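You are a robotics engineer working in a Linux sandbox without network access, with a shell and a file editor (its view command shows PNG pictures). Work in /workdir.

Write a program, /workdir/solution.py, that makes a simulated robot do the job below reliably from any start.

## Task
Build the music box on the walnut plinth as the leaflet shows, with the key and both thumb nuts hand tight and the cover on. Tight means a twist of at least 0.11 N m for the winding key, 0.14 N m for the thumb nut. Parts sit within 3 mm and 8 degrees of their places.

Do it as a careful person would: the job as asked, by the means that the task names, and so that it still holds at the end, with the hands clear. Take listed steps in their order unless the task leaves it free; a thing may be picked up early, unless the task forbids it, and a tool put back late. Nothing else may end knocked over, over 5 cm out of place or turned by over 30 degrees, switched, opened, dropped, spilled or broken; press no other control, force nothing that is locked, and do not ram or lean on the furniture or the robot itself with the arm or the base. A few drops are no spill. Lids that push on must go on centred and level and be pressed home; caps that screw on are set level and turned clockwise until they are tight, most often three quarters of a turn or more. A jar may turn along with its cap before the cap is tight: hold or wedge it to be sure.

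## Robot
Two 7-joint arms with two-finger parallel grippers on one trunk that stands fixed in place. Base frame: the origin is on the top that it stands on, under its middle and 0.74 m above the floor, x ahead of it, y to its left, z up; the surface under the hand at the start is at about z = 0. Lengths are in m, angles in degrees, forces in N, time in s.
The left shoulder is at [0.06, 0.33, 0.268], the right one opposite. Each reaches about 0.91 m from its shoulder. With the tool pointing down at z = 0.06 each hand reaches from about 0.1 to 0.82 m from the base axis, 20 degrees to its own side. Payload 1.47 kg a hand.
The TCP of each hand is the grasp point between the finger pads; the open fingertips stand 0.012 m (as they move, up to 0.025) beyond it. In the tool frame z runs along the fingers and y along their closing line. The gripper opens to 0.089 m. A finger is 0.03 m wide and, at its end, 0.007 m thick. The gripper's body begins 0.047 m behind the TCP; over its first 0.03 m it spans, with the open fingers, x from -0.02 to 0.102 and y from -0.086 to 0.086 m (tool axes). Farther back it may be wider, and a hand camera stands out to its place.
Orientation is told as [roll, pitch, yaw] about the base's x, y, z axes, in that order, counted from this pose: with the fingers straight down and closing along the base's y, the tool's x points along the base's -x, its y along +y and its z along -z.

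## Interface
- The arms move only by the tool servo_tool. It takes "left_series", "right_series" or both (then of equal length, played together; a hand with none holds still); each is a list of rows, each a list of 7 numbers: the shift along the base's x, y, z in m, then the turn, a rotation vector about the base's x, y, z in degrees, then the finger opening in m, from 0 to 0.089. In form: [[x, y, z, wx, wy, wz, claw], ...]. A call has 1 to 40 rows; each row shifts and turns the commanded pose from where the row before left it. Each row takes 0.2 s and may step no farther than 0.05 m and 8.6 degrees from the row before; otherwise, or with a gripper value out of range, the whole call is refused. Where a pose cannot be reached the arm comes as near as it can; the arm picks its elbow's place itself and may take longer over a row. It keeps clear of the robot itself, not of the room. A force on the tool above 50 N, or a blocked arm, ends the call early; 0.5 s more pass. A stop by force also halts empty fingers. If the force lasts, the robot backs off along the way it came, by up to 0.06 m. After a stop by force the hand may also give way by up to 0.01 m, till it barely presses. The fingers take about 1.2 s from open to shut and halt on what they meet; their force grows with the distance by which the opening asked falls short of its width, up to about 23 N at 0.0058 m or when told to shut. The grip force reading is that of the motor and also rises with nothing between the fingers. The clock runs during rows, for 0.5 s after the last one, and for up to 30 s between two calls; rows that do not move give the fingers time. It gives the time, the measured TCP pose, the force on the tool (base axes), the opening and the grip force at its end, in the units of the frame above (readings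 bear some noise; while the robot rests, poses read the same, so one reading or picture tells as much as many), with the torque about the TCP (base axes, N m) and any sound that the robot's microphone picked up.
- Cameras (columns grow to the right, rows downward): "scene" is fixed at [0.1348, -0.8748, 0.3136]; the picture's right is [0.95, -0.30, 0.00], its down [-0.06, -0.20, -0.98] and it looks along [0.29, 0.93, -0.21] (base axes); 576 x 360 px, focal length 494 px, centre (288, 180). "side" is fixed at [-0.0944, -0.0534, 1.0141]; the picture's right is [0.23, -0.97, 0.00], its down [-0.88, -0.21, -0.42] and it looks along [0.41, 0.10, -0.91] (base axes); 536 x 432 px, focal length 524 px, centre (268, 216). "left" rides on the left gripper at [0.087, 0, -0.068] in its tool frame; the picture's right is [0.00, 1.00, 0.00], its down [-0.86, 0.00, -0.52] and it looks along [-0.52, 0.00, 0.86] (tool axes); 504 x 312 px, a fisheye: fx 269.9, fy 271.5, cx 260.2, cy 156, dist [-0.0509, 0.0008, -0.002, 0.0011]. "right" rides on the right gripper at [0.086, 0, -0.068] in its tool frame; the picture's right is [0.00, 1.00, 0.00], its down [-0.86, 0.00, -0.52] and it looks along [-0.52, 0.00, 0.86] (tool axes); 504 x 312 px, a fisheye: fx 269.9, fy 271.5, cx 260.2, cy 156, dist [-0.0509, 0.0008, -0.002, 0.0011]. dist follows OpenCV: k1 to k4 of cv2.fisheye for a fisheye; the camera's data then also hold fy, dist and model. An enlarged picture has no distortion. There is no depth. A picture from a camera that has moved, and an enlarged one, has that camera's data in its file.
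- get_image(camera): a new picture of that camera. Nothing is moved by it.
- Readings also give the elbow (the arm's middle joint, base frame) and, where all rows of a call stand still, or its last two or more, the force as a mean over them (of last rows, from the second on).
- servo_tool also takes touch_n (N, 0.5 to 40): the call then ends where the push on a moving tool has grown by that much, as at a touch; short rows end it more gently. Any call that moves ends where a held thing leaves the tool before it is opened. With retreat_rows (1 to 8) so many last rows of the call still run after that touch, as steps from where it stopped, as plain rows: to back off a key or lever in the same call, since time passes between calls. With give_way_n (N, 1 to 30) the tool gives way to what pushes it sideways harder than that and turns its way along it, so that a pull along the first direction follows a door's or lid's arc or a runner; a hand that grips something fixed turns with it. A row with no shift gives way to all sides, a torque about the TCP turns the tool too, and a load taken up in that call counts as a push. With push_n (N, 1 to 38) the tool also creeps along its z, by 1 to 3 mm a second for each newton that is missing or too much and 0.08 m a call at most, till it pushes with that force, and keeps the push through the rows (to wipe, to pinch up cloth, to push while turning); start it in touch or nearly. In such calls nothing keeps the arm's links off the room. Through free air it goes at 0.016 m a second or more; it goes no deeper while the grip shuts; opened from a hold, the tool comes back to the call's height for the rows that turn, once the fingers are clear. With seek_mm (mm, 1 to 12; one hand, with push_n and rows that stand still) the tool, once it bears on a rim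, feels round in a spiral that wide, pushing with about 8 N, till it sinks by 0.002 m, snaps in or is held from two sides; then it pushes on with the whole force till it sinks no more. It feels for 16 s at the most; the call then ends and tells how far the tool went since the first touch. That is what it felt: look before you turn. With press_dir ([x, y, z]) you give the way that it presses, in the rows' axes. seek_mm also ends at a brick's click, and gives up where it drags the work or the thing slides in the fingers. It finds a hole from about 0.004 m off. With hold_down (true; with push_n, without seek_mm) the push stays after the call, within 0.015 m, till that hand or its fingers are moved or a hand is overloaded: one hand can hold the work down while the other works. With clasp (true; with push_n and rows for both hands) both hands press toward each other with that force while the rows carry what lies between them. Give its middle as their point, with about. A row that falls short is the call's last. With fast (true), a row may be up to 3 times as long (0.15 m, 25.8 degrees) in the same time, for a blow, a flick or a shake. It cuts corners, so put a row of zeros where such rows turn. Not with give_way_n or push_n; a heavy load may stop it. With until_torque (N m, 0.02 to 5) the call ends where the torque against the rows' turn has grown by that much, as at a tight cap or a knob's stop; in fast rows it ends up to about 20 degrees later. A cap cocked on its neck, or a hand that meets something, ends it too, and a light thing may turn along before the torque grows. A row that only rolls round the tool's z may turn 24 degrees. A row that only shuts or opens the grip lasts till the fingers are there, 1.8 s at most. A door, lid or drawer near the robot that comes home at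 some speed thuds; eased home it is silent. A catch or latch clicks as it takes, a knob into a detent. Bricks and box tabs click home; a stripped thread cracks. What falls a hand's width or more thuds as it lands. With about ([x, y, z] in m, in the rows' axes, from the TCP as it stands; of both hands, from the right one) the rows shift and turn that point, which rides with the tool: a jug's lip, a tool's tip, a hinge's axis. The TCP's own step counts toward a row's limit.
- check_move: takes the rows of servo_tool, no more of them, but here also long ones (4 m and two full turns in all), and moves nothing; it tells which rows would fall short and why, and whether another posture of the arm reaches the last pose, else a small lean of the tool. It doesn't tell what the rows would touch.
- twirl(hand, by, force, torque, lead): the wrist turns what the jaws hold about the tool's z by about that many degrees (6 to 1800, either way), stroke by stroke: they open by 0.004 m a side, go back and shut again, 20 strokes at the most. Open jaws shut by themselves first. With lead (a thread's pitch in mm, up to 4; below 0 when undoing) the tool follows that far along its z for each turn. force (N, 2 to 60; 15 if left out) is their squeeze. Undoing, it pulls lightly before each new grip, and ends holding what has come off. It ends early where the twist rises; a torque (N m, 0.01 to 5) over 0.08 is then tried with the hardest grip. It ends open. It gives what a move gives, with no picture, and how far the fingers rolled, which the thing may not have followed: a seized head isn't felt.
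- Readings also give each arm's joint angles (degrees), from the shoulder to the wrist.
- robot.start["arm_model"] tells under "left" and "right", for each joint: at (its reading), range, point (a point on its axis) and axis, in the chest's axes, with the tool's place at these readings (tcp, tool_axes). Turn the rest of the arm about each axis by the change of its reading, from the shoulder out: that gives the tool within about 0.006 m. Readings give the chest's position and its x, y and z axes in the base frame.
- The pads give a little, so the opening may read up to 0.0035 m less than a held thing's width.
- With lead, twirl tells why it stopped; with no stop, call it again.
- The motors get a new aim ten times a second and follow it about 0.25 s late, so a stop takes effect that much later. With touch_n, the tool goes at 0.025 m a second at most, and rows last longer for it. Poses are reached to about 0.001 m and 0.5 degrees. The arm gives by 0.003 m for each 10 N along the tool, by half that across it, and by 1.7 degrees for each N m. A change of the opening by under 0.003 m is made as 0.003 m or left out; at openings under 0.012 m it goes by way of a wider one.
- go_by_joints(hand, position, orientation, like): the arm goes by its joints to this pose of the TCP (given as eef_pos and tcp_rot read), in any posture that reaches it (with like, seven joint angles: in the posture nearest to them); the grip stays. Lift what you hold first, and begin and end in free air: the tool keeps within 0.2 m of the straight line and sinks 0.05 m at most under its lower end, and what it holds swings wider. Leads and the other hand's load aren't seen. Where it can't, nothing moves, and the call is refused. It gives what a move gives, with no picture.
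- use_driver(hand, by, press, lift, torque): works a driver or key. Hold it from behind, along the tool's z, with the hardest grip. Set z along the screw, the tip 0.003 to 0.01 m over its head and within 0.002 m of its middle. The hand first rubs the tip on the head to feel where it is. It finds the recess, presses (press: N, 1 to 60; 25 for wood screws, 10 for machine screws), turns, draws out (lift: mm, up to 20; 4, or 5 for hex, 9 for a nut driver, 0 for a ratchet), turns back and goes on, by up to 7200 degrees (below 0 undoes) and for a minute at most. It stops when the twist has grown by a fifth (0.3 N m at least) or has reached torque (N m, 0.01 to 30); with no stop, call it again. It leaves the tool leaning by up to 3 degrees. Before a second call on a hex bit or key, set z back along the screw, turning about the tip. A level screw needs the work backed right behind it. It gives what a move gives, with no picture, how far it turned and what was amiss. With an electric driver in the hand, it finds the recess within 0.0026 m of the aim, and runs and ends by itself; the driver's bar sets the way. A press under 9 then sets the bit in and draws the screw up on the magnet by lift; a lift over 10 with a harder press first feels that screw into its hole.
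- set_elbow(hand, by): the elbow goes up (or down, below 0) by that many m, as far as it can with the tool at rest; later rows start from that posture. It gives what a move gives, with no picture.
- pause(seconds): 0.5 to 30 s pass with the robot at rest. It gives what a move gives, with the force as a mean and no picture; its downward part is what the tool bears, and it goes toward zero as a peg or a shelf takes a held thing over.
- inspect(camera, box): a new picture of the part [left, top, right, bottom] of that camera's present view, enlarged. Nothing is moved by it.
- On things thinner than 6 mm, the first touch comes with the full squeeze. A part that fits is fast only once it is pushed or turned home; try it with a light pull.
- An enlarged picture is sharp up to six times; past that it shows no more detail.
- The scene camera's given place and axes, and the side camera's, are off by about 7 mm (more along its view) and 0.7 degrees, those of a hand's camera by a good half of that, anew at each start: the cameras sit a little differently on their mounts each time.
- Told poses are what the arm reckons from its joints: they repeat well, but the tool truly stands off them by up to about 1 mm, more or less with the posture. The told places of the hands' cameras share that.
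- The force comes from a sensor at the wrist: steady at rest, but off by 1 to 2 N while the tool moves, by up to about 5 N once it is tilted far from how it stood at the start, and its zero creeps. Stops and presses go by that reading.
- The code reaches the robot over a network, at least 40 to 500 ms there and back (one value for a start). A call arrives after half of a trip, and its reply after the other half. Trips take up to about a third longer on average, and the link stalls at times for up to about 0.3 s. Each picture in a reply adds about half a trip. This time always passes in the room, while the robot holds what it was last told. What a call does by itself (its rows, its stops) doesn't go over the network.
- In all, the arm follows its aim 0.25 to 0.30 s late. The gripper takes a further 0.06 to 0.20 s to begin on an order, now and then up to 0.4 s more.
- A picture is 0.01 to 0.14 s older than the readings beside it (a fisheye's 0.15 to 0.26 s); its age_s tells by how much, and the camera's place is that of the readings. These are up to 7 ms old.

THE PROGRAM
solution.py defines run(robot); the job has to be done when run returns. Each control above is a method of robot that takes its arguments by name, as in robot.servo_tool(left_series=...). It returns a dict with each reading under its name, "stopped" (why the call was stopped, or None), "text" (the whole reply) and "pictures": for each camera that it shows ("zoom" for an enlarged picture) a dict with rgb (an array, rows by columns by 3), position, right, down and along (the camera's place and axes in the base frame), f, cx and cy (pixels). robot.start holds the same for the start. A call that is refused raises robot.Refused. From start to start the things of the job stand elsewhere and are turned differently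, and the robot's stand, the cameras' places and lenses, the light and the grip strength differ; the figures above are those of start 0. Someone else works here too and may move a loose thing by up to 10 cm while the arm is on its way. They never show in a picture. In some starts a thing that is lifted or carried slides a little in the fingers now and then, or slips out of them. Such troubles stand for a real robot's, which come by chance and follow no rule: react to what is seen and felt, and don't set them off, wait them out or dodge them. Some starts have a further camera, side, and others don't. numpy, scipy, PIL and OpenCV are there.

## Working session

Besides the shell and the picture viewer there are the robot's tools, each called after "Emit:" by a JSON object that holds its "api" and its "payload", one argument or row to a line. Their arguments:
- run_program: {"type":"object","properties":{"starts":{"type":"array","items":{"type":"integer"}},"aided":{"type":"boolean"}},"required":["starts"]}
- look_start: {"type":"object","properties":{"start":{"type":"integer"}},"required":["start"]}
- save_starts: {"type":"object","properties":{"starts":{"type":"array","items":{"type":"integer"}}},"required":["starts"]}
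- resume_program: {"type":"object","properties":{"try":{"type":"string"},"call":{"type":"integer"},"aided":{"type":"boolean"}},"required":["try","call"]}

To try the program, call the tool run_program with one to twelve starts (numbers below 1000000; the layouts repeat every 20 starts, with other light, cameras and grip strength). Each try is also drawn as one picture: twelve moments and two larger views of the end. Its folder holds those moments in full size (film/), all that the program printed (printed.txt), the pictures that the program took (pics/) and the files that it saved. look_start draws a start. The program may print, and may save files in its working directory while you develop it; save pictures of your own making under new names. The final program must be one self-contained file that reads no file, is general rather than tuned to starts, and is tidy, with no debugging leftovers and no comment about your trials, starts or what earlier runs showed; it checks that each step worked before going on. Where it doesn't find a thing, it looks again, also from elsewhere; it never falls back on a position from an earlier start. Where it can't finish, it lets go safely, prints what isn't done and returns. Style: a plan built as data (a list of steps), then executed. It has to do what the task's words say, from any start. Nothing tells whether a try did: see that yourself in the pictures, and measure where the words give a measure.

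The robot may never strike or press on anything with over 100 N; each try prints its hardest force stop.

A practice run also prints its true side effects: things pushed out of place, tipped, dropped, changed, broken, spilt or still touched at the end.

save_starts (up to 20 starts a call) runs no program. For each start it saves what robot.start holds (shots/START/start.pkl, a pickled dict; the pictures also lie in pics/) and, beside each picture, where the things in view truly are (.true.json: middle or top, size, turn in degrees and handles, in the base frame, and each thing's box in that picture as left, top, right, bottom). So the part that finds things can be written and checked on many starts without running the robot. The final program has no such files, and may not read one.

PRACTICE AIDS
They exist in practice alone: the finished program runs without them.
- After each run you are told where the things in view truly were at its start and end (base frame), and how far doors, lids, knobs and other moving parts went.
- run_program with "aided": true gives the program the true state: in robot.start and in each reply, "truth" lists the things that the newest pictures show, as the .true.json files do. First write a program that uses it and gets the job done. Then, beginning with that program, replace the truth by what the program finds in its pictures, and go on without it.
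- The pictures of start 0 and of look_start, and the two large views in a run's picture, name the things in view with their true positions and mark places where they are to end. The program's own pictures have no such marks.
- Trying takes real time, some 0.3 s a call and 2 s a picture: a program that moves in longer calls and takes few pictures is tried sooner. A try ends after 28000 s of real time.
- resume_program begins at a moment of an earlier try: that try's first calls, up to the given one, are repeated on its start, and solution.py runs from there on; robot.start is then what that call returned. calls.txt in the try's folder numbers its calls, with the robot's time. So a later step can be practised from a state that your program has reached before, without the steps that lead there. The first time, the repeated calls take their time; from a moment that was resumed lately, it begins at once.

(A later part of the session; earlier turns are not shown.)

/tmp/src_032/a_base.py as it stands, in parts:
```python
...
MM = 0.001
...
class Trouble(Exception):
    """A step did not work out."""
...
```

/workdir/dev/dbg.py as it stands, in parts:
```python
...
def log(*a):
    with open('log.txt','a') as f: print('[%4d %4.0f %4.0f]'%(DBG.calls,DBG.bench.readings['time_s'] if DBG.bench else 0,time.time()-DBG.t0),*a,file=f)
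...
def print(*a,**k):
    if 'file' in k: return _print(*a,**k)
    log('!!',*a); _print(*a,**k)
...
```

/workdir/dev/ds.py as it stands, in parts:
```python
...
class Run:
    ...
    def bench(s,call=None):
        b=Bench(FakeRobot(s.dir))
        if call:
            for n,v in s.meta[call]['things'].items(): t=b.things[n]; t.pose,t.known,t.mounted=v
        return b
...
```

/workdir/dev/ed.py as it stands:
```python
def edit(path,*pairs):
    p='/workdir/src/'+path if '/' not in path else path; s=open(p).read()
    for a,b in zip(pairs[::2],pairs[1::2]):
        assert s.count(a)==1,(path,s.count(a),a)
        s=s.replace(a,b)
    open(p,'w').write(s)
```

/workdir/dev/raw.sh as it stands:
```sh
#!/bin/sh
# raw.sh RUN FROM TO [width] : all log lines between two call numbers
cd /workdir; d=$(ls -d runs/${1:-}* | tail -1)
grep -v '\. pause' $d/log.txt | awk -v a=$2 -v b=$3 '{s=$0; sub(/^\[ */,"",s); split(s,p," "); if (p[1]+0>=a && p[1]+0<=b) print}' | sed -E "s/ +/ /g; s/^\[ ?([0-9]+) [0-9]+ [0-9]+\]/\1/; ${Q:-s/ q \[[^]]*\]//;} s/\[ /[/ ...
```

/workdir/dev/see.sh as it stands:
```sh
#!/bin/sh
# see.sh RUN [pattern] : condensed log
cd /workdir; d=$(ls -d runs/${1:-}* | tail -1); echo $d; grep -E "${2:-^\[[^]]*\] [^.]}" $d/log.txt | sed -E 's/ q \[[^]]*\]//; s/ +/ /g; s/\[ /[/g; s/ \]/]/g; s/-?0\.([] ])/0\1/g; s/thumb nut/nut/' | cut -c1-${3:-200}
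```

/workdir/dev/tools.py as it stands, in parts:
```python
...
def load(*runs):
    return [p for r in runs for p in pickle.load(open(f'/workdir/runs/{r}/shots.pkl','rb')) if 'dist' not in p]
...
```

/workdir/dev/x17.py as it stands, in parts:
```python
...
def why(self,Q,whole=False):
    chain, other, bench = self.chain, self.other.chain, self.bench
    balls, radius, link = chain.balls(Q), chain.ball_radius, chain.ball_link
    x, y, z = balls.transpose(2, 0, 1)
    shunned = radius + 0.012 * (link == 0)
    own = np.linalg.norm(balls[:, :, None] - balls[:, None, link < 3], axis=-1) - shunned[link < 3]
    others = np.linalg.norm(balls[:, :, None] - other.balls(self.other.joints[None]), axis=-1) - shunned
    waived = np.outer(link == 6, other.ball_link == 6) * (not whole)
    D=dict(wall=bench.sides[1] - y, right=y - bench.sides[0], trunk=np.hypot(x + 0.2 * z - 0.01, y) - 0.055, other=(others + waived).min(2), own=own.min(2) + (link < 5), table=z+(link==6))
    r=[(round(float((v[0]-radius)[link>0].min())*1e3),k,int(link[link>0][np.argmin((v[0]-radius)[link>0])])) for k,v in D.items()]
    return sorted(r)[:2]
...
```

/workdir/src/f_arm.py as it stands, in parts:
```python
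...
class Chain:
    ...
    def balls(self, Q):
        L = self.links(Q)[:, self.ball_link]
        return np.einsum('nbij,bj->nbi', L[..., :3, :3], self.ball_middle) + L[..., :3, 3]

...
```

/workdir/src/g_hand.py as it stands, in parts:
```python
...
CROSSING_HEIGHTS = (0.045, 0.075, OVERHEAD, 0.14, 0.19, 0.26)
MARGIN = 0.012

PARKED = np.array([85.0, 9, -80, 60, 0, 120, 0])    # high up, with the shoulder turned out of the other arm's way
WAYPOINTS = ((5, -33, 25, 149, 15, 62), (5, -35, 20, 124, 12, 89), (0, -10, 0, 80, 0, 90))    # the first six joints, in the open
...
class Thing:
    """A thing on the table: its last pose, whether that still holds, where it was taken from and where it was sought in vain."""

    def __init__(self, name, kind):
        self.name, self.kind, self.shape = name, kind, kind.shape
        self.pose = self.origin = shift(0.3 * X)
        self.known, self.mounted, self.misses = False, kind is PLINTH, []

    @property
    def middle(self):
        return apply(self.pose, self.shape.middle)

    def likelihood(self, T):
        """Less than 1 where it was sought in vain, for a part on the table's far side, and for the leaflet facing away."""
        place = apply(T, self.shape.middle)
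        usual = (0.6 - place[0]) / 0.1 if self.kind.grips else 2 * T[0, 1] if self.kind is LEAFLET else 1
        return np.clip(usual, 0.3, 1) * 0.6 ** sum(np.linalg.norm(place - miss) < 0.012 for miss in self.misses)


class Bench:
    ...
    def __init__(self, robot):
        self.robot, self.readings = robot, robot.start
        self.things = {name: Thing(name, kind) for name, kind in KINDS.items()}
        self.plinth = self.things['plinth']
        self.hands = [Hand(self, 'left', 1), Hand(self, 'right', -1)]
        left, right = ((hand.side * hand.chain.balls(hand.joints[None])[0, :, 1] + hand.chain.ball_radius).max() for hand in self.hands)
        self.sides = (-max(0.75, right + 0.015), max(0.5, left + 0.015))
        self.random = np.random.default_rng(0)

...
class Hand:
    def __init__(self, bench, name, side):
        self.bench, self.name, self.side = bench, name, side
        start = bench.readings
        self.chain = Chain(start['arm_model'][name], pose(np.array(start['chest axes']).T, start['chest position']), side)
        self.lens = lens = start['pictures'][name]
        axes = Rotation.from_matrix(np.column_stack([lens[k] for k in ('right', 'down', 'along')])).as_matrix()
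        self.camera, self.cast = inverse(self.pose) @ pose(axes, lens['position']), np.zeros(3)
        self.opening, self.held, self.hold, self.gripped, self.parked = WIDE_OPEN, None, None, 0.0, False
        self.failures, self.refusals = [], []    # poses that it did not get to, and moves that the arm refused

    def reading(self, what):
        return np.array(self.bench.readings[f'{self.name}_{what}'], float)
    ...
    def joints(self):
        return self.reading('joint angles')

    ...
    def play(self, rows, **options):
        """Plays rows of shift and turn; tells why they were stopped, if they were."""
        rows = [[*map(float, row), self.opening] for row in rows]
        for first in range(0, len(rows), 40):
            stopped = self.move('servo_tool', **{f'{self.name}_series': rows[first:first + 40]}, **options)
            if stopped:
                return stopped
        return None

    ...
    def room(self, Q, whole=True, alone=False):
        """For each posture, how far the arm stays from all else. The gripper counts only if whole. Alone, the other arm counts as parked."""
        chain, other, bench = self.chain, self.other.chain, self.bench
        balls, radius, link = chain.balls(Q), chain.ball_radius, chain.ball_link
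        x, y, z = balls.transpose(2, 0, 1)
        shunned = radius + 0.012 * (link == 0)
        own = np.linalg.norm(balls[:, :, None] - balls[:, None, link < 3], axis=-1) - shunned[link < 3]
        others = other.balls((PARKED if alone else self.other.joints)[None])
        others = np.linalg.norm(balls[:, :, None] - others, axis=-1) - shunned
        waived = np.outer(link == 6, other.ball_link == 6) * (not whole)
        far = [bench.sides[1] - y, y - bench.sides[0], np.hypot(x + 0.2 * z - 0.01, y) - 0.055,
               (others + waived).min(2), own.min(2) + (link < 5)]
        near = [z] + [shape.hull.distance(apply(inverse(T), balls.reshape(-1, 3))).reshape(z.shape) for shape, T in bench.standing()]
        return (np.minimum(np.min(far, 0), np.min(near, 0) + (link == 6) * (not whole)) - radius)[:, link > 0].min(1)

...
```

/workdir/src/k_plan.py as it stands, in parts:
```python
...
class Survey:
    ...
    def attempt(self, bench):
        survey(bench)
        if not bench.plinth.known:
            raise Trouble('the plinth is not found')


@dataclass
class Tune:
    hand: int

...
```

View /workdir/runs/039_start323/film.png

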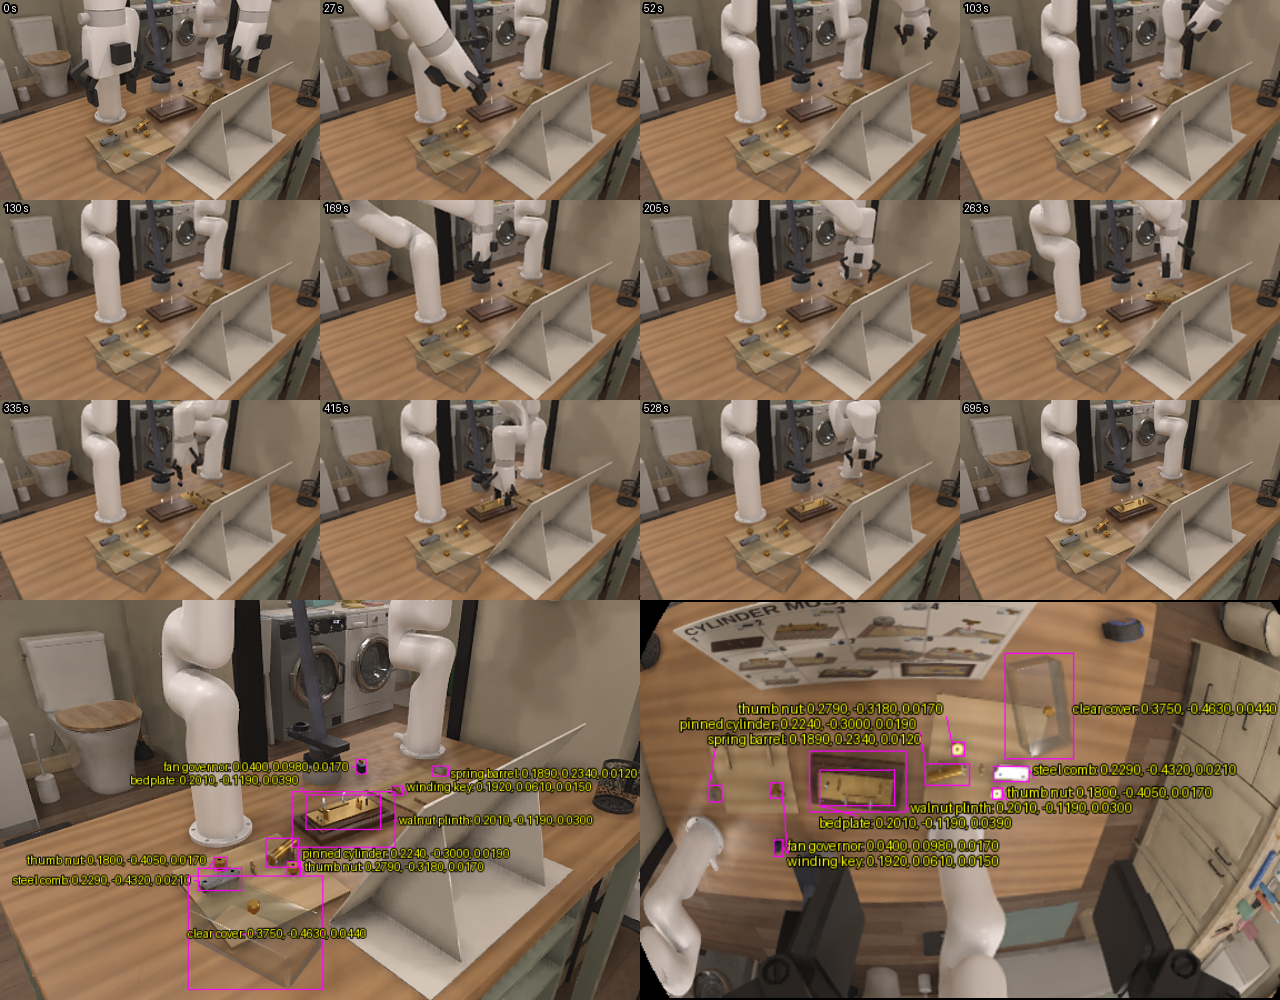

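```bash
cd /workdir && Q=' ' sh dev/raw.sh 039_start323 221 243 330 | grep -vE "STUDY|STOCK|stale" | cut -c1-330; cat > dev/x18.py <<'EOF'
exec(open('/workdir/dev/ds.py').read())
import re
R=Run('039_start323'); b=R.bench(); h=b.hands[0]; print(b.sides,h.joints,h.chain.shoulder)
for q in ([31,-20,-6,125,11,86,-8],[31,-21,-6,126,11,84,-7],[31,-19,-9,118,9,82,50],[32,-19,-10,117,9,82,49],[25,-19,-4,119,11,82,46],PARKED,h.joints):
    B=h.chain.balls(np.array([q],float))[0]; k=np.argmax(B[:,1]+h.chain.ball_radius); print(q,'max y %.3f'%(B[k,1]+h.chain.ball_radius[k]),h.chain.ball_link[k],B[k])
EOF
python3 dev/x18.py
```

```text
221 . go_by l -> [188. 213.3 122.6] [0.0 19.9 -90.3] F [-0.5 0.2 -0.6] Tz -0.03 w 88.8 q [14 -56 46 168 22 73 120] room 50 
224 . go_by l -> [235.3 209.9 121.8] [0.0 -15.2 150.0] F [-0.4 0.0 -0.7] Tz -0.03 w 88.8 q [3 -36 31 161 18 67 -13]  
226 PLAN spring barrel [('r' 33 'tilt 9') ('r' 33 'tilt 7')]
227 . go_by l -> [339.8 150.7 298.4] [14.5 -8.7 147.8] F [-0.3 -0.1 -0.6] Tz -0.03 w 88.8 q [31 -20 -6 125 11 86 -8] room 14 stopped (left hand): the arm was blocked (forearm on something outside the left forearm leant on something up to 32 N 
227 !like left [85 9 -80 60 0 120 0] got [31 -20 -6 125 11 86 -8]
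227 !! While mounting the spring barrel: the left arm was stopped: stopped (left hand): the arm was blocked (forearm on something outside); the commanded pose is now the measured one.
227 == mounting the spring barrel
228 . go_by l -> [338.2 147.7 292.8] [13.9 -8.3 148.6] F [-0.1 -0.3 -0.7] Tz -0.04 w 88.8 q [31 -21 -6 126 11 84 -7] room 14 stopped (left hand): the arm was blocked (forearm on something outside the left forearm leant on something up to 19 N 
228 !like left [5 -33 25 149 15 62 -3] got [31 -21 -6 126 11 84 -7]
228 !! While mounting the spring barrel: the left arm was stopped: stopped (left hand): the arm was blocked (forearm on something outside); the commanded pose is now the measured one.
228 == mounting the spring barrel
229 . go_by l -> [325. 163. 200.3] [0.1 0.2 158.5] F [-0.1 0.0 -0.3] Tz -0.02 w 88.8 q [6 -33 24 149 14 62 -2] room 58 the left forearm leant on something up to 38 N hardest press of base trunk or arm so far: 35 N 
230 . go_by l -> [232.1 234.9 257.] [0.1 12.1 -180.0] F [-0.1 0.2 -0.6] Tz -0.03 w 88.8 q [-6 -82 24 161 24 87 2] room 55 hardest press of base trunk or arm so far: 35 N 
233 . go_by l -> [190.8 232.5 260.1] [0.2 22.0 -30.1] F [-0.3 0.0 -0.9] Tz -0.03 w 88.8 q [0 -50 25 146 12 103 163] room 54 hardest press of base trunk or arm so far: 35 N 
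236 . go_by l -> [241.7 236.6 121.8] [0.0 -15.2 179.7] F [-0.5 -0.3 -0.3] Tz -0.04 w 88.8 q [4 -36 19 164 17 66 8] room 53 hardest press of base trunk or arm so far: 35 N 
239 . go_by l -> [199.7 215.5 122.5] [0.1 19.8 -59.9] F [-0.2 0.0 -0.6] Tz -0.03 w 88.8 q [17 -40 30 164 12 71 152] room 40 hardest press of base trunk or arm so far: 35 N 
241 PLAN spring barrel [('r' 33 'tilt 8') ('r' 33 'tilt 7')]
242 . go_by l -> [325. 162.5 200.4] [0.2 0.3 -123.2] F [-0.2 -0.1 -0.6] Tz -0.02 w 88.8 q [5 -33 25 149 15 62 76] room 62 hardest press of base trunk or arm so far: 35 N 
243 . go_by l -> [395.4 155.1 339.5] [6.8 -10.0 -151.7] F [-0.2 -0.2 -0.6] Tz -0.03 w 88.8 q [31 -19 -9 118 9 82 50] room 14 stopped (left hand): the arm was blocked; the commanded pose is now th the left forearm leant on something up to 32 N hardest press of base trunk or arm so far: 35 N 
243 !like left [85 9 -80 60 0 120 0] got [31 -19 -9 118 9 82 50]
243 !! While mounting the spring barrel: the left arm was stopped: stopped (left hand): the arm was blocked; the commanded pose is now the measured one.
243 == mounting the spring barrel
(-0.75, 0.5) [  39.9   24.3    6.5   81.5   -2.8   74.3 -133.5] [0.06 0.33 0.27]
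[31, -20, -6, 125, 11, 86, -8] max y 0.484 3 [0.06 0.44 0.56]
[31, -21, -6, 126, 11, 84, -7] max y 0.486 3 [0.05 0.44 0.56]
[31, -19, -9, 118, 9, 82, 50] max y 0.485 3 [0.06 0.44 0.56]
[32, -19, -10, 117, 9, 82, 49] max y 0.487 3 [0.06 0.44 0.56]
[25, -19, -4, 119, 11, 82, 46] max y 0.478 3 [0.05 0.43 0.56]
[ 85.   9. -80.  60.   0. 120.   0.] max y 0.410 3 [0.12 0.36 0.57]
[  39.9   24.3    6.5   81.5   -2.8   74.3 -133.5] max y 0.385 0 [0.06 0.33 0.07]
```

```bash
cd /workdir && cat > dev/x19.py <<'EOF'
exec(open('/workdir/dev/ds.py').read())
import re
for s in range(20):
    T={}
    for f in glob.glob(f'shots/{s}/pics/*.true.json'):
        for t in json.load(open(f))['things']: T[t['name']]=t['centre'][:2]
    print(s,T.get('pen pot'),T.get('tape measure'),T['music box leaflet'])
b=Run('039_start323').bench(); ch=b.hands[0].chain
def top(q0,q1):
    B=ch.balls(np.linspace(q0,q1,40)); y=B[...,1]+ch.ball_radius; i,k=np.unravel_index(np.argmax(y),y.shape); return y[i,k],ch.ball_link[k],B[i,k],i
for d in sorted(glob.glob('runs/0*')):
    if not os.path.exists(d+'/log.txt'): continue
    last=None; free=[]
    for l in open(d+'/log.txt'):
        m=re.search(r'\] \. (go_by|servo) l .* q \[([^]]*)\]',l)
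        if not m: continue
        q=np.array(m[2].split(),float)
        if last is not None:
            t=top(last,q)
            if 'leant' in l or 'blocked' in l: print('  ',d[5:],l[1:5],m[1],'%.3f'%t[0],*t[1:],re.findall(r'the left \w+ \w* ?leant.{0,30}|blocked.{0,20}',l))
            else: free.append(t)
        last=q
    if free and int(d[5:8])>=28: t=max(free,key=lambda t:t[0]); print(d[5:],'layout',int(d.split('start')[1])%20,'free up to %.3f'%t[0],t[1],t[2])
EOF
OMP_NUM_THREADS=1 python3 dev/x19.py
```

```text
0 [0.65, 0.48] None [0.608, -0.069]
1 None None [0.596, -0.073]
2 None None [0.539, -0.037]
3 [0.55, 0.38] [0.55, -0.62] [0.505, -0.146]
4 None None [0.587, 0.108]
5 None None [0.601, -0.077]
6 None [0.6, -0.62] [0.547, -0.14]
7 [0.65, 0.43] None [0.595, 0.0]
8 None None [0.601, 0.019]
9 None [0.6, -0.57] [0.56, -0.07]
10 None [0.6, -0.62] [0.556, -0.068]
11 None [0.6, -0.62] [0.542, -0.144]
12 None [0.65, -0.47] [0.593, 0.112]
13 [0.65, 0.58] None [0.613, 0.093]
14 None None [0.589, -0.02]
15 [0.65, 0.48] None [0.59, 0.0]
16 [0.6, 0.48] None [0.566, 0.03]
17 None None [0.605, 0.033]
18 [0.65, 0.38] None [0.604, -0.134]
19 None [0.6, -0.62] [0.546, -0.119]
028_start100 layout 0 free up to 0.465 3 [0.02 0.42 0.56]
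028_start101 layout 1 free up to 0.492 3 [-0.05  0.45  0.53]
029_start100 layout 0 free up to 0.469 3 [0.02 0.42 0.56]
029_start101 layout 1 free up to 0.503 3 [-0.05  0.46  0.53]
029_start102 layout 2 free up to 0.467 3 [0.   0.42 0.56]
029_start103 layout 3 free up to 0.512 3 [-0.09  0.47  0.5 ]
029_start104 layout 4 free up to 0.471 3 [0.01 0.43 0.56]
029_start105 layout 5 free up to 0.470 3 [-0.    0.42  0.56]
029_start106 layout 6 free up to 0.482 3 [0.   0.44 0.55]
029_start108 layout 8 free up to 0.460 3 [0.03 0.41 0.56]
029_start111 layout 11 free up to 0.466 3 [0.   0.42 0.56]
029_start113 layout 13 free up to 0.562 3 [0.09 0.52 0.55]
029_start116 layout 16 free up to 0.547 3 [-0.01  0.5   0.52]
029_start119 layout 19 free up to 0.471 3 [0.01 0.43 0.56]
030_start100 layout 0 free up to 0.491 3 [-0.03  0.44  0.54]
030_start101 layout 1 free up to 0.524 3 [-0.07  0.48  0.51]
030_start104 layout 4 free up to 0.493 3 [-0.04  0.45  0.54]
   030_start111  169 go_by 0.568 3 [-0.05  0.52  0.49] 0 ['blocked (forearm on somethi', 'the left forearm leant on something, up to 83 N hard']
030_start111 layout 11 free up to 0.568 3 [-0.05  0.52  0.49]
031_start100 layout 0 free up to 0.509 3 [-0.1   0.46  0.49]
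031_start101 layout 1 free up to 0.552 3 [-0.14  0.51  0.42]
032_start200 layout 0 free up to 0.536 3 [-0.09  0.49  0.48]
   032_start203   27 go_by 0.483 3 [0.09 0.44 0.56] 39 ['blocked; the commanded pose', 'the left forearm leant on something, up to 40 N hard']
032_start203 layout 3 free up to 0.483 3 [0.09 0.44 0.56]
   032_start207  236 servo 0.526 3 [0.13 0.48 0.53] 39 ['blocked (forearm on somethi', 'the left forearm leant on something, up to 18 N stop']
   032_start207  417 go_by 0.549 3 [0.17 0.5  0.6 ] 39 ['blocked; the commanded pose', 'the left forearm leant on something, up to 23 N stop']
   032_start207  418 go_by 0.549 3 [0.17 0.5  0.6 ] 0 ['the left forearm leant on something, up to 25 N stop']
032_start207 layout 7 free up to 0.526 3 [0.13 0.48 0.53]
   032_start211  385 go_by 0.486 3 [0.22 0.44 0.65] 39 ['blocked (forearm on somethi', 'the left forearm leant on something, up to 35 N stop']
   032_start211  386 go_by 0.486 3 [0.22 0.44 0.65] 0 ['the left forearm leant on something, up to 30 N stop']
032_start211 layout 11 free up to 0.481 3 [-0.05  0.43  0.54]
032_start216 layout 16 free up to 0.511 3 [0.04 0.47 0.55]
   032_start219  146 go_by 0.486 3 [0.22 0.44 0.65] 39 ['blocked (forearm on somethi', 'the left forearm leant on something, up to 43 N stop']
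032_start219 layout 19 free up to 0.489 6 [0.51 0.47 0.7 ]
034_start0 layout 0 free up to 0.475 3 [0.21 0.43 0.51]
035_start0 layout 0 free up to 0.461 3 [0.05 0.41 0.51]
036_start216 layout 16 free up to 0.464 3 [0.07 0.42 0.52]
038_start300 layout 0 free up to 0.474 3 [0.   0.43 0.56]
038_start302 layout 2 free up to 0.468 3 [0.01 0.42 0.56]
038_start303 layout 3 free up to 0.456 3 [0.11 0.41 0.56]
038_start307 layout 7 free up to 0.485 3 [0.07 0.44 0.56]
038_start309 layout 9 free up to 0.484 3 [0.07 0.44 0.56]
038_start311 layout 11 free up to 0.477 3 [0.09 0.43 0.56]
038_start312 layout 12 free up to 0.504 3 [-0.08  0.46  0.51]
038_start313 layout 13 free up to 0.577 3 [-0.03  0.53  0.48]
038_start316 layout 16 free up to 0.511 3 [-0.01  0.47  0.54]
038_start319 layout 19 free up to 0.471 3 [0.09 0.43 0.56]
   039_start323  227 go_by 0.484 3 [0.06 0.44 0.56] 39 ['blocked (forearm on somethi', 'the left forearm leant on something, up to 32 N stop']
   039_start323  228 go_by 0.486 3 [0.05 0.44 0.56] 39 ['blocked (forearm on somethi', 'the left forearm leant on something, up to 19 N stop']
   039_start323  229 go_by 0.486 3 [0.05 0.44 0.56] 0 ['the left forearm leant on something, up to 38 N hard']
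   039_start323  243 go_by 0.485 3 [0.06 0.44 0.56] 39 ['blocked; the commanded pose', 'the left forearm leant on something, up to 32 N hard']
   039_start323  258 go_by 0.485 3 [0.06 0.44 0.56] 39 ['blocked; the commanded pose', 'the left forearm leant on something, up to 39 N hard']
   039_start323  259 go_by 0.485 3 [0.06 0.44 0.56] 0 ['the left forearm leant on something, up to 12 N hard']
   039_start323  273 go_by 0.487 3 [0.06 0.44 0.56] 39 ['blocked; the commanded pose', 'the left forearm leant on something, up to 34 N hard']
   039_start323  274 go_by 0.487 3 [0.06 0.44 0.56] 39 ['blocked (forearm on somethi', 'the left forearm leant on something, up to 36 N hard']
   039_start323  275 go_by 0.487 3 [0.06 0.44 0.56] 0 ['blocked (forearm on somethi', 'the left forearm leant on something, up to 47 N hard']
039_start323 layout 3 free up to 0.485 3 [0.06 0.44 0.56]
039_start327 layout 7 free up to 0.488 3 [0.07 0.44 0.56]
039_start329 layout 9 free up to 0.488 3 [0.07 0.44 0.56]
039_start333 layout 13 free up to 0.522 6 [0.23 0.5  0.35]
039_start336 layout 16 free up to 0.503 3 [0.05 0.46 0.55]
   039_start339  241 go_by 0.487 3 [0.07 0.44 0.56] 35 ['blocked; the commanded pose', 'the left forearm leant on something, up to 33 N stop']
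039_start339 layout 19 free up to 0.487 3 [0.07 0.44 0.56]
```

```bash
cd /workdir && cat > dev/x20.py <<'EOF'
exec(open('/workdir/dev/ds.py').read())
ch=Run('039_start323').bench().hands[0].chain
S={}
for f in glob.glob('shots/*/start.pkl')+glob.glob('runs/0[2-9]*/start.pkl'):
    n=int(f.split('/')[1].split('start')[-1]); st=pickle.load(open(f,'rb'))
    B=ch.balls(np.array([st['left_joint angles']],float))[0]; y=B[:,1]+ch.ball_radius; k=np.argmax(y)
    S.setdefault(n%20,set()).add('%.3f@x%.2f'%(y[k],B[k,0]))
for s in range(20):
    T={}
    for f in glob.glob(f'shots/{s}/pics/*.true.json'):
        for t in json.load(open(f))['things']: T[t['name'],t['centre'][1]]=t['centre'][1]
    N={k[0]:v for k,v in T.items()}
    wall=N['pen pot']+0.1 if 'pen pot' in N else N['tape measure']+1.1 if 'tape measure' in N else np.nan
    ys=sorted([v for k,v in T.items() if k[0]!='pen pot'])[::-1]
    print(s,'wall %.2f'%wall,'board %.3f'%N['movement board'],'top',ys[:3],sorted(S[s]))
EOF
OMP_NUM_THREADS=1 python3 dev/x20.py
```

```text
0 wall 0.58 board 0.220 top [0.359, 0.292, 0.22] ['0.491@x0.07', '0.495@x0.06', '0.543@x0.08', '0.557@x0.08']
1 wall nan board 0.236 top [0.302, 0.302, 0.236] ['0.545@x0.05', '0.560@x0.05']
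2 wall nan board 0.170 top [0.303, 0.175, 0.17] ['0.459@x0.11', '0.496@x0.11', '0.497@x0.11']
3 wall 0.48 board 0.120 top [0.234, 0.12, 0.098] ['0.385@x0.06', '0.389@x0.19']
4 wall nan board 0.220 top [0.335, 0.236, 0.22] ['0.460@x0.11', '0.462@x0.10']
5 wall nan board 0.129 top [0.247, 0.175, 0.136] ['0.398@x0.18', '0.426@x0.12']
6 wall 0.48 board 0.120 top [0.264, 0.233, 0.125] ['0.454@x0.10', '0.456@x0.10']
7 wall 0.53 board 0.160 top [0.289, 0.214, 0.174] ['0.435@x0.13', '0.454@x0.10', '0.457@x0.11', '0.465@x0.10']
8 wall nan board 0.220 top [0.281, 0.268, 0.22] ['0.482@x0.08', '0.489@x0.07']
9 wall 0.53 board 0.180 top [0.284, 0.18, 0.177] ['0.408@x0.17', '0.438@x0.12', '0.448@x0.12']
10 wall 0.48 board 0.120 top [0.245, 0.18, 0.12] ['0.451@x0.10']
11 wall 0.48 board 0.120 top [0.206, 0.167, 0.12] ['0.385@x0.06', '0.387@x0.19', '0.393@x0.18', '0.433@x0.12']
12 wall 0.63 board 0.270 top [0.335, 0.27, 0.251] ['0.486@x0.08', '0.521@x0.03']
13 wall 0.68 board 0.329 top [0.388, 0.36, 0.338] ['0.415@x0.43', '0.531@x0.49', '0.621@x0.12', '0.639@x0.11']
14 wall nan board 0.220 top [0.34, 0.242, 0.242] ['0.524@x0.09']
15 wall 0.58 board 0.220 top [0.22, 0.22, 0.199] ['0.538@x0.11']
16 wall 0.58 board 0.241 top [0.332, 0.252, 0.241] ['0.502@x0.06', '0.504@x0.05', '0.510@x0.04', '0.545@x0.08', '0.562@x0.07']
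17 wall nan board 0.220 top [0.351, 0.263, 0.235] ['0.500@x0.06']
18 wall 0.48 board 0.120 top [0.252, 0.231, 0.12] ['0.409@x0.19']
19 wall 0.48 board 0.128 top [0.227, 0.128, 0.128] ['0.385@x0.06', '0.389@x0.19', '0.403@x0.17', '0.406@x0.17', '0.431@x0.12']
```

```bash
cd /workdir && python3 - <<'EOF'
exec(open('/workdir/dev/ed.py').read())
edit('g_hand.py','''        left, right = ((hand.side * hand.chain.balls(hand.joints[None])[0, :, 1] + hand.chain.ball_radius).max() for hand in self.hands)
        self.sides = (-max(0.75, right + 0.015), max(0.5, left + 0.015))
''','','''MARGIN = 0.012
''','''MARGIN = 0.012
BOUNDS = {'left': 0.468, 'right': 0.75}    # how far the room is taken to be free to each side; a wall may stand close on the left
''','''        self.failures, self.refusals = [], []    # poses that it did not get to, and moves that the arm refused
''','''        self.failures, self.refusals = [], []    # poses that it did not get to, and moves that the arm refused
        self.bound = max(BOUNDS[name], self.outreach + 5 * MM)
''','''    @property
    def width(self):
''','''    @property
    def outreach(self):
        """How far the arm stands out to its own side."""
        return (self.side * self.chain.balls(self.joints[None])[0, :, 1] + self.chain.ball_radius).max()

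    @property
    def width(self):
''','''        far = [bench.sides[1] - y, y - bench.sides[0], np.hypot(x + 0.2 * z - 0.01, y) - 0.055,
               (others + waived).min(2), own.min(2) + (link < 5)]
''','''        far = [np.hypot(x + 0.2 * z - 0.01, y) - 0.055, (others + waived).min(2), own.min(2) + (link < 5)]
        far += [hand.bound - hand.side * y for hand in bench.hands]
''','''        if stopped:
            raise Trouble(f'the {self.name} arm was stopped: {stopped}')
''','''        if 'blocked' in (stopped or '') and self.outreach > self.bound - 0.03:
            self.bound = min(self.bound, self.outreach) - MARGIN
        if stopped:
            raise Trouble(f'the {self.name} arm was stopped: {stopped}')
''')
edit('k_plan.py','''            raise Trouble('the plinth is not found')
''','''            raise Trouble('the plinth is not found')
        for hand in bench.hands:
            # Where two things were laid out, there is room to work round them.
            outermost = sorted(hand.side * t.middle[1] for t in bench.things.values() if t.known)[-2:]
            hand.bound = max(hand.bound, min(outermost) + 0.2)
''')
EOF
grep -n "sides" src/*.py dev/kin.py dev/dbg.py dev/x5.py | grep -v "b_shape" | cut -c1-140
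Q=' ' sh dev/raw.sh 039_start323 96 112 200;  Q=' ' sh dev/raw.sh 039_start323 133 141 200; sh dev/see.sh 039_start327 '\] (!|PLAN)' 170
```

```text
src/c_parts.py:102:    """The fingers close along 'across' on the point 'at', which lies aside of the pads' middle by one of 'asides'.
src/c_parts.py:109:    asides: tuple = (0, 4, -4, 8, -8, 11, -11)
src/h_look.py:64:    """Views of a point from several sides, taken by a free hand."""
src/i_grasp.py:43:        for aside in grip.asides:
src/i_grasp.py:134:    sides = ((hand, giver), (hand.other, taker))
src/i_grasp.py:135:    best = cheapest(options, lambda T: sum(gripper_cost(who, thing, T, grasp, True) for who, grasp in sides), slack=0.5)
dev/x5.py:9:    terms={'wallL':bench.sides[1]-y,'wallR':y-bench.sides[0],'trunk':np.hypot(x+0.2*z-0.01,y)-0.055,'other':D.min(1),'own':own.m
96 STUDY bedplate 0.57 [271.1 87. 16.9] [-0.1 0 113.] moved 0.4 ERR [0.1 -0.1 -0.1] yaw -0 tilt 0/0 [93 96]
96 PLAN bedplate [('r' 58 'tilt 0') ('r' 58 'tilt 0')]
97 . go_by r -> [270.2 88.8 117.1] [-0.1 0.2 -67.1] F [0.1 -0.1 0.0] Tz 0.01 w 88.8 q [66 8 -3 126 1 45 -50]  
98 . servo r 1 [0 0 0 0 0 0] -> [270.6 88.5 117.] [-0.1 0.2 -67.0] F [-0.3 -0.2 0.0] Tz 0.0 w 68.0 q [66 8 -3 126 1 45 -50]  
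99 . servo r 12 [0 0 -53. 0 0 0] {t6} -> [270.2 88.7 64.3] [-0.1 0.2 -67.0] F [-0.2 -0.2 0.1] Tz 0.01 w 68.0 q [65 15 -2 128 1 37 -50]  
101 track bedplate 0.67 moved [0.1 0.1 0.1] [0 0.1 0] ERR [0.3 0 0] yaw -0 tilt 0/0
102 . servo r 6 [0 0 -21. 0 0 0] {t6} -> [270.1 89. 42.9] [-0.1 0.2 -67.0] F [-0.2 0.0 0.0] Tz 0.0 w 68.0 q [65 18 -2 129 1 34 -51]  
104 track bedplate 0.69 moved [-0.3 0.1 0.1] [0 0 0] ERR [0 0.2 0.1] yaw -0 tilt 0/0
105 . servo r 5 [0 0 -4. 0 0 0] {t4.0} -> [270.1 89. 39.1] [-0.1 0.2 -67.0] F [-0.2 0.0 0.0] Tz 0.01 w 68.0 q [65 18 -2 129 1 33 -51]  
106 . servo r 1 [0 0 0 0 0 0] -> [270 88.8 39.] [0.0 0.1 -67.0] F [0.3 0.4 -0.2] Tz 0.01 w 58.0 q [65 18 -2 129 1 33 -50]  
107 . servo r 6 [0 0 20 0 0 0] {t12} -> [270.5 88.2 59.8] [0.0 0.2 -67.0] F [-0.3 -0.2 -3.9] Tz 0.0 w 58.0 q [65 15 -1 129 1 36 -50]  
109 load bedplate 0.69 moved [-0.1 0 0.2] [0 -0.1 0] ERR [0.2 0.2 0.4] yaw 0 tilt 0/0
110 . servo r 2 [0 0 8. 0 0 0] -> [270.2 88.7 67.8] [0.0 0.2 -67.0] F [-0.1 -0.1 -4.0] Tz 0.0 w 58.0 q [65 14 -1 128 1 37 -50]  
111 . go_by r -> [253.6 25. 102.] [-0.6 0.2 -132.4] F [0.5 0.0 0.0] Tz 0.0 w 26.0 q [66 -1 -5 141 1 40 13]  stopped (right hand): the held thing left the tool; the commanded pose
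111 !like right [56 -33 0 169 0 44 154] got [66 -1 -5 141 1 40 13]
111 !! While mounting the bedplate: the bedplate slipped out of the fingers.
111 == mounting the bedplate
112 . servo r 3 [0 0 28. 0 0 0] -> [253.6 25.3 129.] [-0.6 0.2 -132.1] F [-0.3 -0.1 0.0] Tz 0.0 w 0.0 q [66 -4 -4 139 0 44 13]  
133 track bedplate 0.70 moved [0 0.2 0] [0 0 0] ERR [-0.1 0.1 0.3] yaw 0 tilt 1/1
134 . servo r 5 [0 0 -4. 0 0 0] {t4.0} -> [239. 38.2 39.5] [0.6 -0.4 -140.0] F [0.2 -0.4 0.0] Tz 0.01 w 68.0 q [94 11 -28 141 10 30 17]  
135 . servo r 1 [0 0 0 0 0 0] -> [239. 38.3 39.5] [0.6 -0.3 -140.0] F [0.0 -0.5 0.1] Tz -0.01 w 58.0 q [94 11 -29 141 10 30 17]  
136 . servo r 6 [0 0 20 0 0 0] {t12} -> [239.1 38.7 59.5] [0.6 -0.3 -140.0] F [-0.1 -0.2 -3.9] Tz 0.0 w 58.0 q [94 8 -30 141 6 34 20]  
138 load bedplate 0.68 moved [-0.2 0 0] [0 0 -0.1] ERR [-0.2 0.2 0] yaw 0 tilt 1/1
139 . servo r 2 [0 0 8. 0 0 0] -> [239.6 37.9 67.5] [0.6 -0.3 -140.0] F [0.0 -0.1 -3.8] Tz 0.0 w 58.0 q [94 6 -30 140 5 35 21]  
140 . go_by r -> [216.1 -5.4 86.9] [-0.2 -0.2 178.5] F [-0.2 -0.2 0.0] Tz -0.01 w 29.1 q [82 -7 -18 150 -3 36 68]  stopped (right hand): the held thing left the tool; the commanded pose
140 !like right [56 -33 0 169 0 44 154] got [82 -7 -18 150 -3 36 68]
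140 !! While mounting the bedplate: the bedplate slipped out of the fingers.
140 == mounting the bedplate
141 . servo r 4 [0 0 43. 0 0 0] -> [216. -5.5 129.6] [-0.2 -0.2 178.5] F [0.1 -0.4 -0.1] Tz 0.0 w 0.0 q [86 -13 -21 148 -6 45 71]  
runs/039_start327
[98 214 414] PLAN bedplate [('l', 58, 'tilt 0'), ('l', 58, 'tilt 0')]
[115 244 441] !like left [125 19 -69 125 24 50 -48] got [126 17 -72 132 23 45 -27]
[115 244 441] !! While mounting the bedplate: the bedplate slipped out of the fingers.
[129 269 466] !SEAT bedplate [14.9 46.5 0] [-0.1 0.5 23.]
[141 291 488] !SEAT bedplate [15.8 46.9 0.3] [0 0.3 22.9]
[141 291 488] PLAN bedplate [('l', 58, 'tilt 0'), ('l', 58, 'tilt 0')]
[194 388 623] PLAN spring barrel [('l', 33, 'tilt 8'), ('l', 33, 'tilt 7')]
[209 436 653] !like left [55 8 0 129 -3 50 -17] got [31 -19 18 155 7 50 -11]
[209 436 653] !! While mounting the spring barrel: the spring barrel slipped out of the fingers.
[223 463 680] PLAN spring barrel [('l', 33, 'tilt 8'), ('l', 33, 'tilt 7')]
[241 498 706] !like left [56 7 0 130 -6 50 151] got [39 -6 17 143 -2 50 158]
[241 498 706] !! While mounting the spring barrel: the spring barrel slipped out of the fingers.
[255 524 737] PLAN spring barrel [('l', 33, 'tilt 2'), ('l', 33, 'tilt 7')]
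[307 614 881] PLAN winding key [('r', 34, 'tilt 0'), ('r', 34, 'tilt 53'), ('l', 5, 'tilt 52'), ('l', 5, 'tilt 0')]
[435 876 1197] PLAN cylinder [('l', 70, 'tilt 0'), ('l', 70, 'tilt 0')]
[490 999 1312] PLAN governor [('l', 26, 'tilt 7'), ('l', 26, 'tilt 8')]
[545 1099 1416] PLAN comb [('r', 70, 'tilt 0'), ('r', 70, 'tilt 0')]
[601 1190 1517] PLAN first nut [('r', 22, 'tilt 15'), ('r', 22, 'tilt 15')]
[680 1477 1842] PLAN second nut [('r', 22, 'tilt 15'), ('r', 22, 'tilt 15')]
[685 1493 1851] !track second nut 0.01 moved [-0.2 -0.1 0.1] [0 0 0] ERR [-37.9 82.9 -0.1] yaw 130 tilt 0/0
[686 1497 1853] !! While mounting the second nut: the second thumb nut is not where it was.
[694 1507 1863] ! moved second nut 0.73 [285.2 -312.3 7.9] [-1.1 0.1 -0.1] ERR [0.3 -0.1 -0.1] yaw -86 tilt 1/0
[700 1519 1875] PLAN second nut [('r', 22, 'tilt 7'), ('r', 22, 'tilt 7')]
[797 1849 2250] PLAN cover [('r', 18, 'tilt 0'), ('r', 18, 'tilt 0')]
[839 1922 2324] !! The music box is built.
```

```bash
cd /workdir && sed -i "s/terms={'wallL':bench.sides\[1\]-y,'wallR':y-bench.sides\[0\]/terms={'wallL':bench.hands[0].bound-y,'wallR':y+bench.hands[1].bound/" dev/x5.py; sed -i "s/wall=bench.sides\[1\] - y, right=y - bench.sides\[0\]/wall=bench.hands[0].bound - y, right=y + bench.hands[1].bound/" dev/x17.py; export OMP_NUM_THREADS=1; (python3 dev/kin.py 3 6 10 11 18 2 5 7 9 > /tmp/kinA.txt 2>&1 &) ; (python3 dev/kin.py 12 13 16 0 4 14 17 1 8 > /tmp/kinB.txt 2>&1 &); for s in 336 333; do sh dev/see.sh 039_start$s '\] (!|PLAN|==|STUDY plinth)' 150 | tail -n +9; done
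```

```text
[84 169 382] == mounting the bedplate
[91 182 393] ! stale cylinder ERR [2.3 0.7 -7.8] yaw 1 tilt 52/68
[97 190 403] PLAN bedplate [('l', 58, 'tilt 7'), ('l', 58, 'tilt 0')]
[140 266 476] == mounting the spring barrel
[147 280 489] ! stale cylinder ERR [2.3 0.7 -7.8] yaw 1 tilt 52/68
[147 280 489] ! moved spring barrel 0.46 [107.9 212.4 0.2] [0.8 -3. -168.3] ERR [0.3 -0.4 0.2] yaw 161 tilt 3/0
[153 288 590] PLAN spring barrel [('r', 33, 'tilt 8'), ('r', 33, 'tilt 8')]
[196 389 673] == mounting the winding key
[204 407 687] ! stale cylinder ERR [2.3 0.7 -7.8] yaw 1 tilt 52/68
[210 416 739] PLAN winding key [('r', 34, 'tilt 1'), ('r', 34, 'tilt 53'), ('l', 5, 'tilt 52'), ('l', 5, 'tilt 0')]
[267 533 847] == tightening the winding key
[330 637 982] == mounting the cylinder
[338 650 994] ! moved comb 0.69 [273.7 -346.7 13.6] [-0.5 0.1 -91.1] ERR [-0.3 0.2 -2.5] yaw -0 tilt 1/0
[338 650 994] ! moved cylinder 0.52 [301.1 -128.4 9.9] [-51.9 0 -160.7] ERR [0.1 0.6 -1.1] yaw 0 tilt 52/68
[344 659 1043] PLAN cylinder [('l', 22, 'tilt 8'), ('l', 22, 'tilt 8')]
[387 744 1117] == mounting the governor
[399 763 1146] PLAN governor None
[416 808 1181] !! While mounting the governor: the governor has to be taken from another place.
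[422 822 1195] == mounting the governor
[436 841 1237] PLAN governor [('r', 26, 'tilt 0'), ('r', 26, 'tilt 45'), ('l', 26, 'tilt 45'), ('l', 26, 'tilt 0')]
[454 891 1279] !! While mounting the governor: the left arm finds no free way.
[460 908 1297] == mounting the governor
[474 930 1337] PLAN governor [('r', 26, 'tilt 1'), ('r', 26, 'tilt 45'), ('l', 26, 'tilt 45'), ('l', 26, 'tilt 0')]
[536 1039 1448] == mounting the comb
[550 1063 1474] PLAN comb [('r', 70, 'tilt 7'), ('r', 70, 'tilt 8')]
[593 1132 1548] == mounting the first nut
[605 1153 1585] PLAN first nut [('r', 22, 'tilt 8'), ('r', 22, 'tilt 7')]
[641 1229 1647] == tightening the first nut
[672 1429 1893] !SEAT first nut [-11.7 -0.1 0.3] [0.6 -0.1 3.9]
[678 1440 1905] STUDY plinth 0.36 [266.4 -7.5 -0.2] [0 0 -97.2] moved 10.6 ERR [0.4 0.5 -0.2] yaw -0 tilt 0/0 [675, 678]
[684 1452 1915] == mounting the second nut
[696 1471 1945] PLAN second nut [('r', 22, 'tilt 23'), ('r', 22, 'tilt 23')]
[715 1513 1975] !like right [70 -25 -2 161 -35 38 -93] got [39 -23 11 161 -24 50 -60]
[715 1513 1975] !! While mounting the second nut: the second thumb nut slipped out of the fingers.
[715 1513 1975] == mounting the second nut
[729 1534 2024] PLAN second nut [('l', 13, 'tilt 2'), ('l', 13, 'tilt 90'), ('r', 22, 'tilt 90'), ('r', 22, 'tilt 0')]
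[768 1626 2096] !REFUSED go_by_joints right [-10 -36 68 150 42 54 -132] 
[769 1628 2098] !REFUSED go_by_joints right [10 -25 48 149 24 51 -119] 
[794 1665 2134] == tightening the second nut
[822 1859 2418] == checking the cylinder
[828 1867 2426] == checking the governor
[834 1876 2433] == mounting the cover
[846 1897 2452] PLAN cover [('r', 18, 'tilt 4'), ('r', 18, 'tilt 0')]
[890 1970 2519] !! The music box is built.
[84 165 386] == mounting the bedplate
[97 189 413] PLAN bedplate [('l', 58, 'tilt 11'), ('l', 58, 'tilt 0')]
[137 258 486] == mounting the spring barrel
[149 279 561] PLAN spring barrel [('l', 33, 'tilt 8'), ('l', 33, 'tilt 7')]
[191 370 640] == mounting the winding key
[203 387 667] PLAN winding key [('r', 34, 'tilt 1'), ('r', 34, 'tilt 52'), ('l', 5, 'tilt 53'), ('l', 5, 'tilt 0')]
[261 490 764] == tightening the winding key
[321 593 879] == mounting the cylinder
[333 612 905] PLAN cylinder [('l', 22, 'tilt 0'), ('l', 22, 'tilt 15')]
[373 678 972] == mounting the governor
[385 704 1065] PLAN governor None
[400 759 1114] !! While mounting the governor: the governor has to be taken from another place.
[406 776 1140] == mounting the governor
[420 798 1161] PLAN governor [('r', 26, 'tilt 1'), ('r', 26, 'tilt 0')]
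[462 864 1226] == mounting the comb
[474 882 1243] PLAN comb [('r', 70, 'tilt 0'), ('r', 70, 'tilt 0')]
[517 952 1320] == mounting the first nut
[529 971 1339] PLAN first nut [('r', 22, 'tilt 7'), ('r', 22, 'tilt 7')]
[566 1026 1398] == tightening the first nut
[595 1218 1662] == mounting the second nut
[607 1236 1681] PLAN second nut [('r', 22, 'tilt 8'), ('r', 22, 'tilt 7')]
[612 1250 1689] !track second nut 0.04 moved [0.1 -0.1 0] [0 0 0] ERR [-35.3 -85. -0.4] yaw -68 tilt 0/0
[613 1253 1691] !! While mounting the second nut: the second thumb nut is not where it was.
[613 1253 1691] == mounting the second nut
[621 1263 1702] ! moved second nut 0.73 [305.9 -140.8 8.5] [0.8 -0.7 -1.7] ERR [-0.3 0.1 0.5] yaw 89 tilt 1/0
[627 1275 1711] PLAN second nut [('r', 22, 'tilt 1'), ('r', 22, 'tilt 0')]
[667 1332 1762] == tightening the second nut
[697 1534 2002] !SEAT second nut [-3.5 -3.7 0.1] [0.1 0 4.]
[703 1543 2014] STUDY plinth 0.40 [311.8 69.3 -0.2] [0 0 -95.2] moved 5.0 ERR [-0.2 0.3 -0.2] yaw -0 tilt 0/0 [700, 703]
[709 1555 2024] == checking the cylinder
[715 1564 2032] == checking the governor
[721 1574 2041] == mounting the cover
[733 1593 2056] PLAN cover [('r', 18, 'tilt 5'), ('r', 18, 'tilt 0')]
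[777 1664 2120] !! The music box is built.
```

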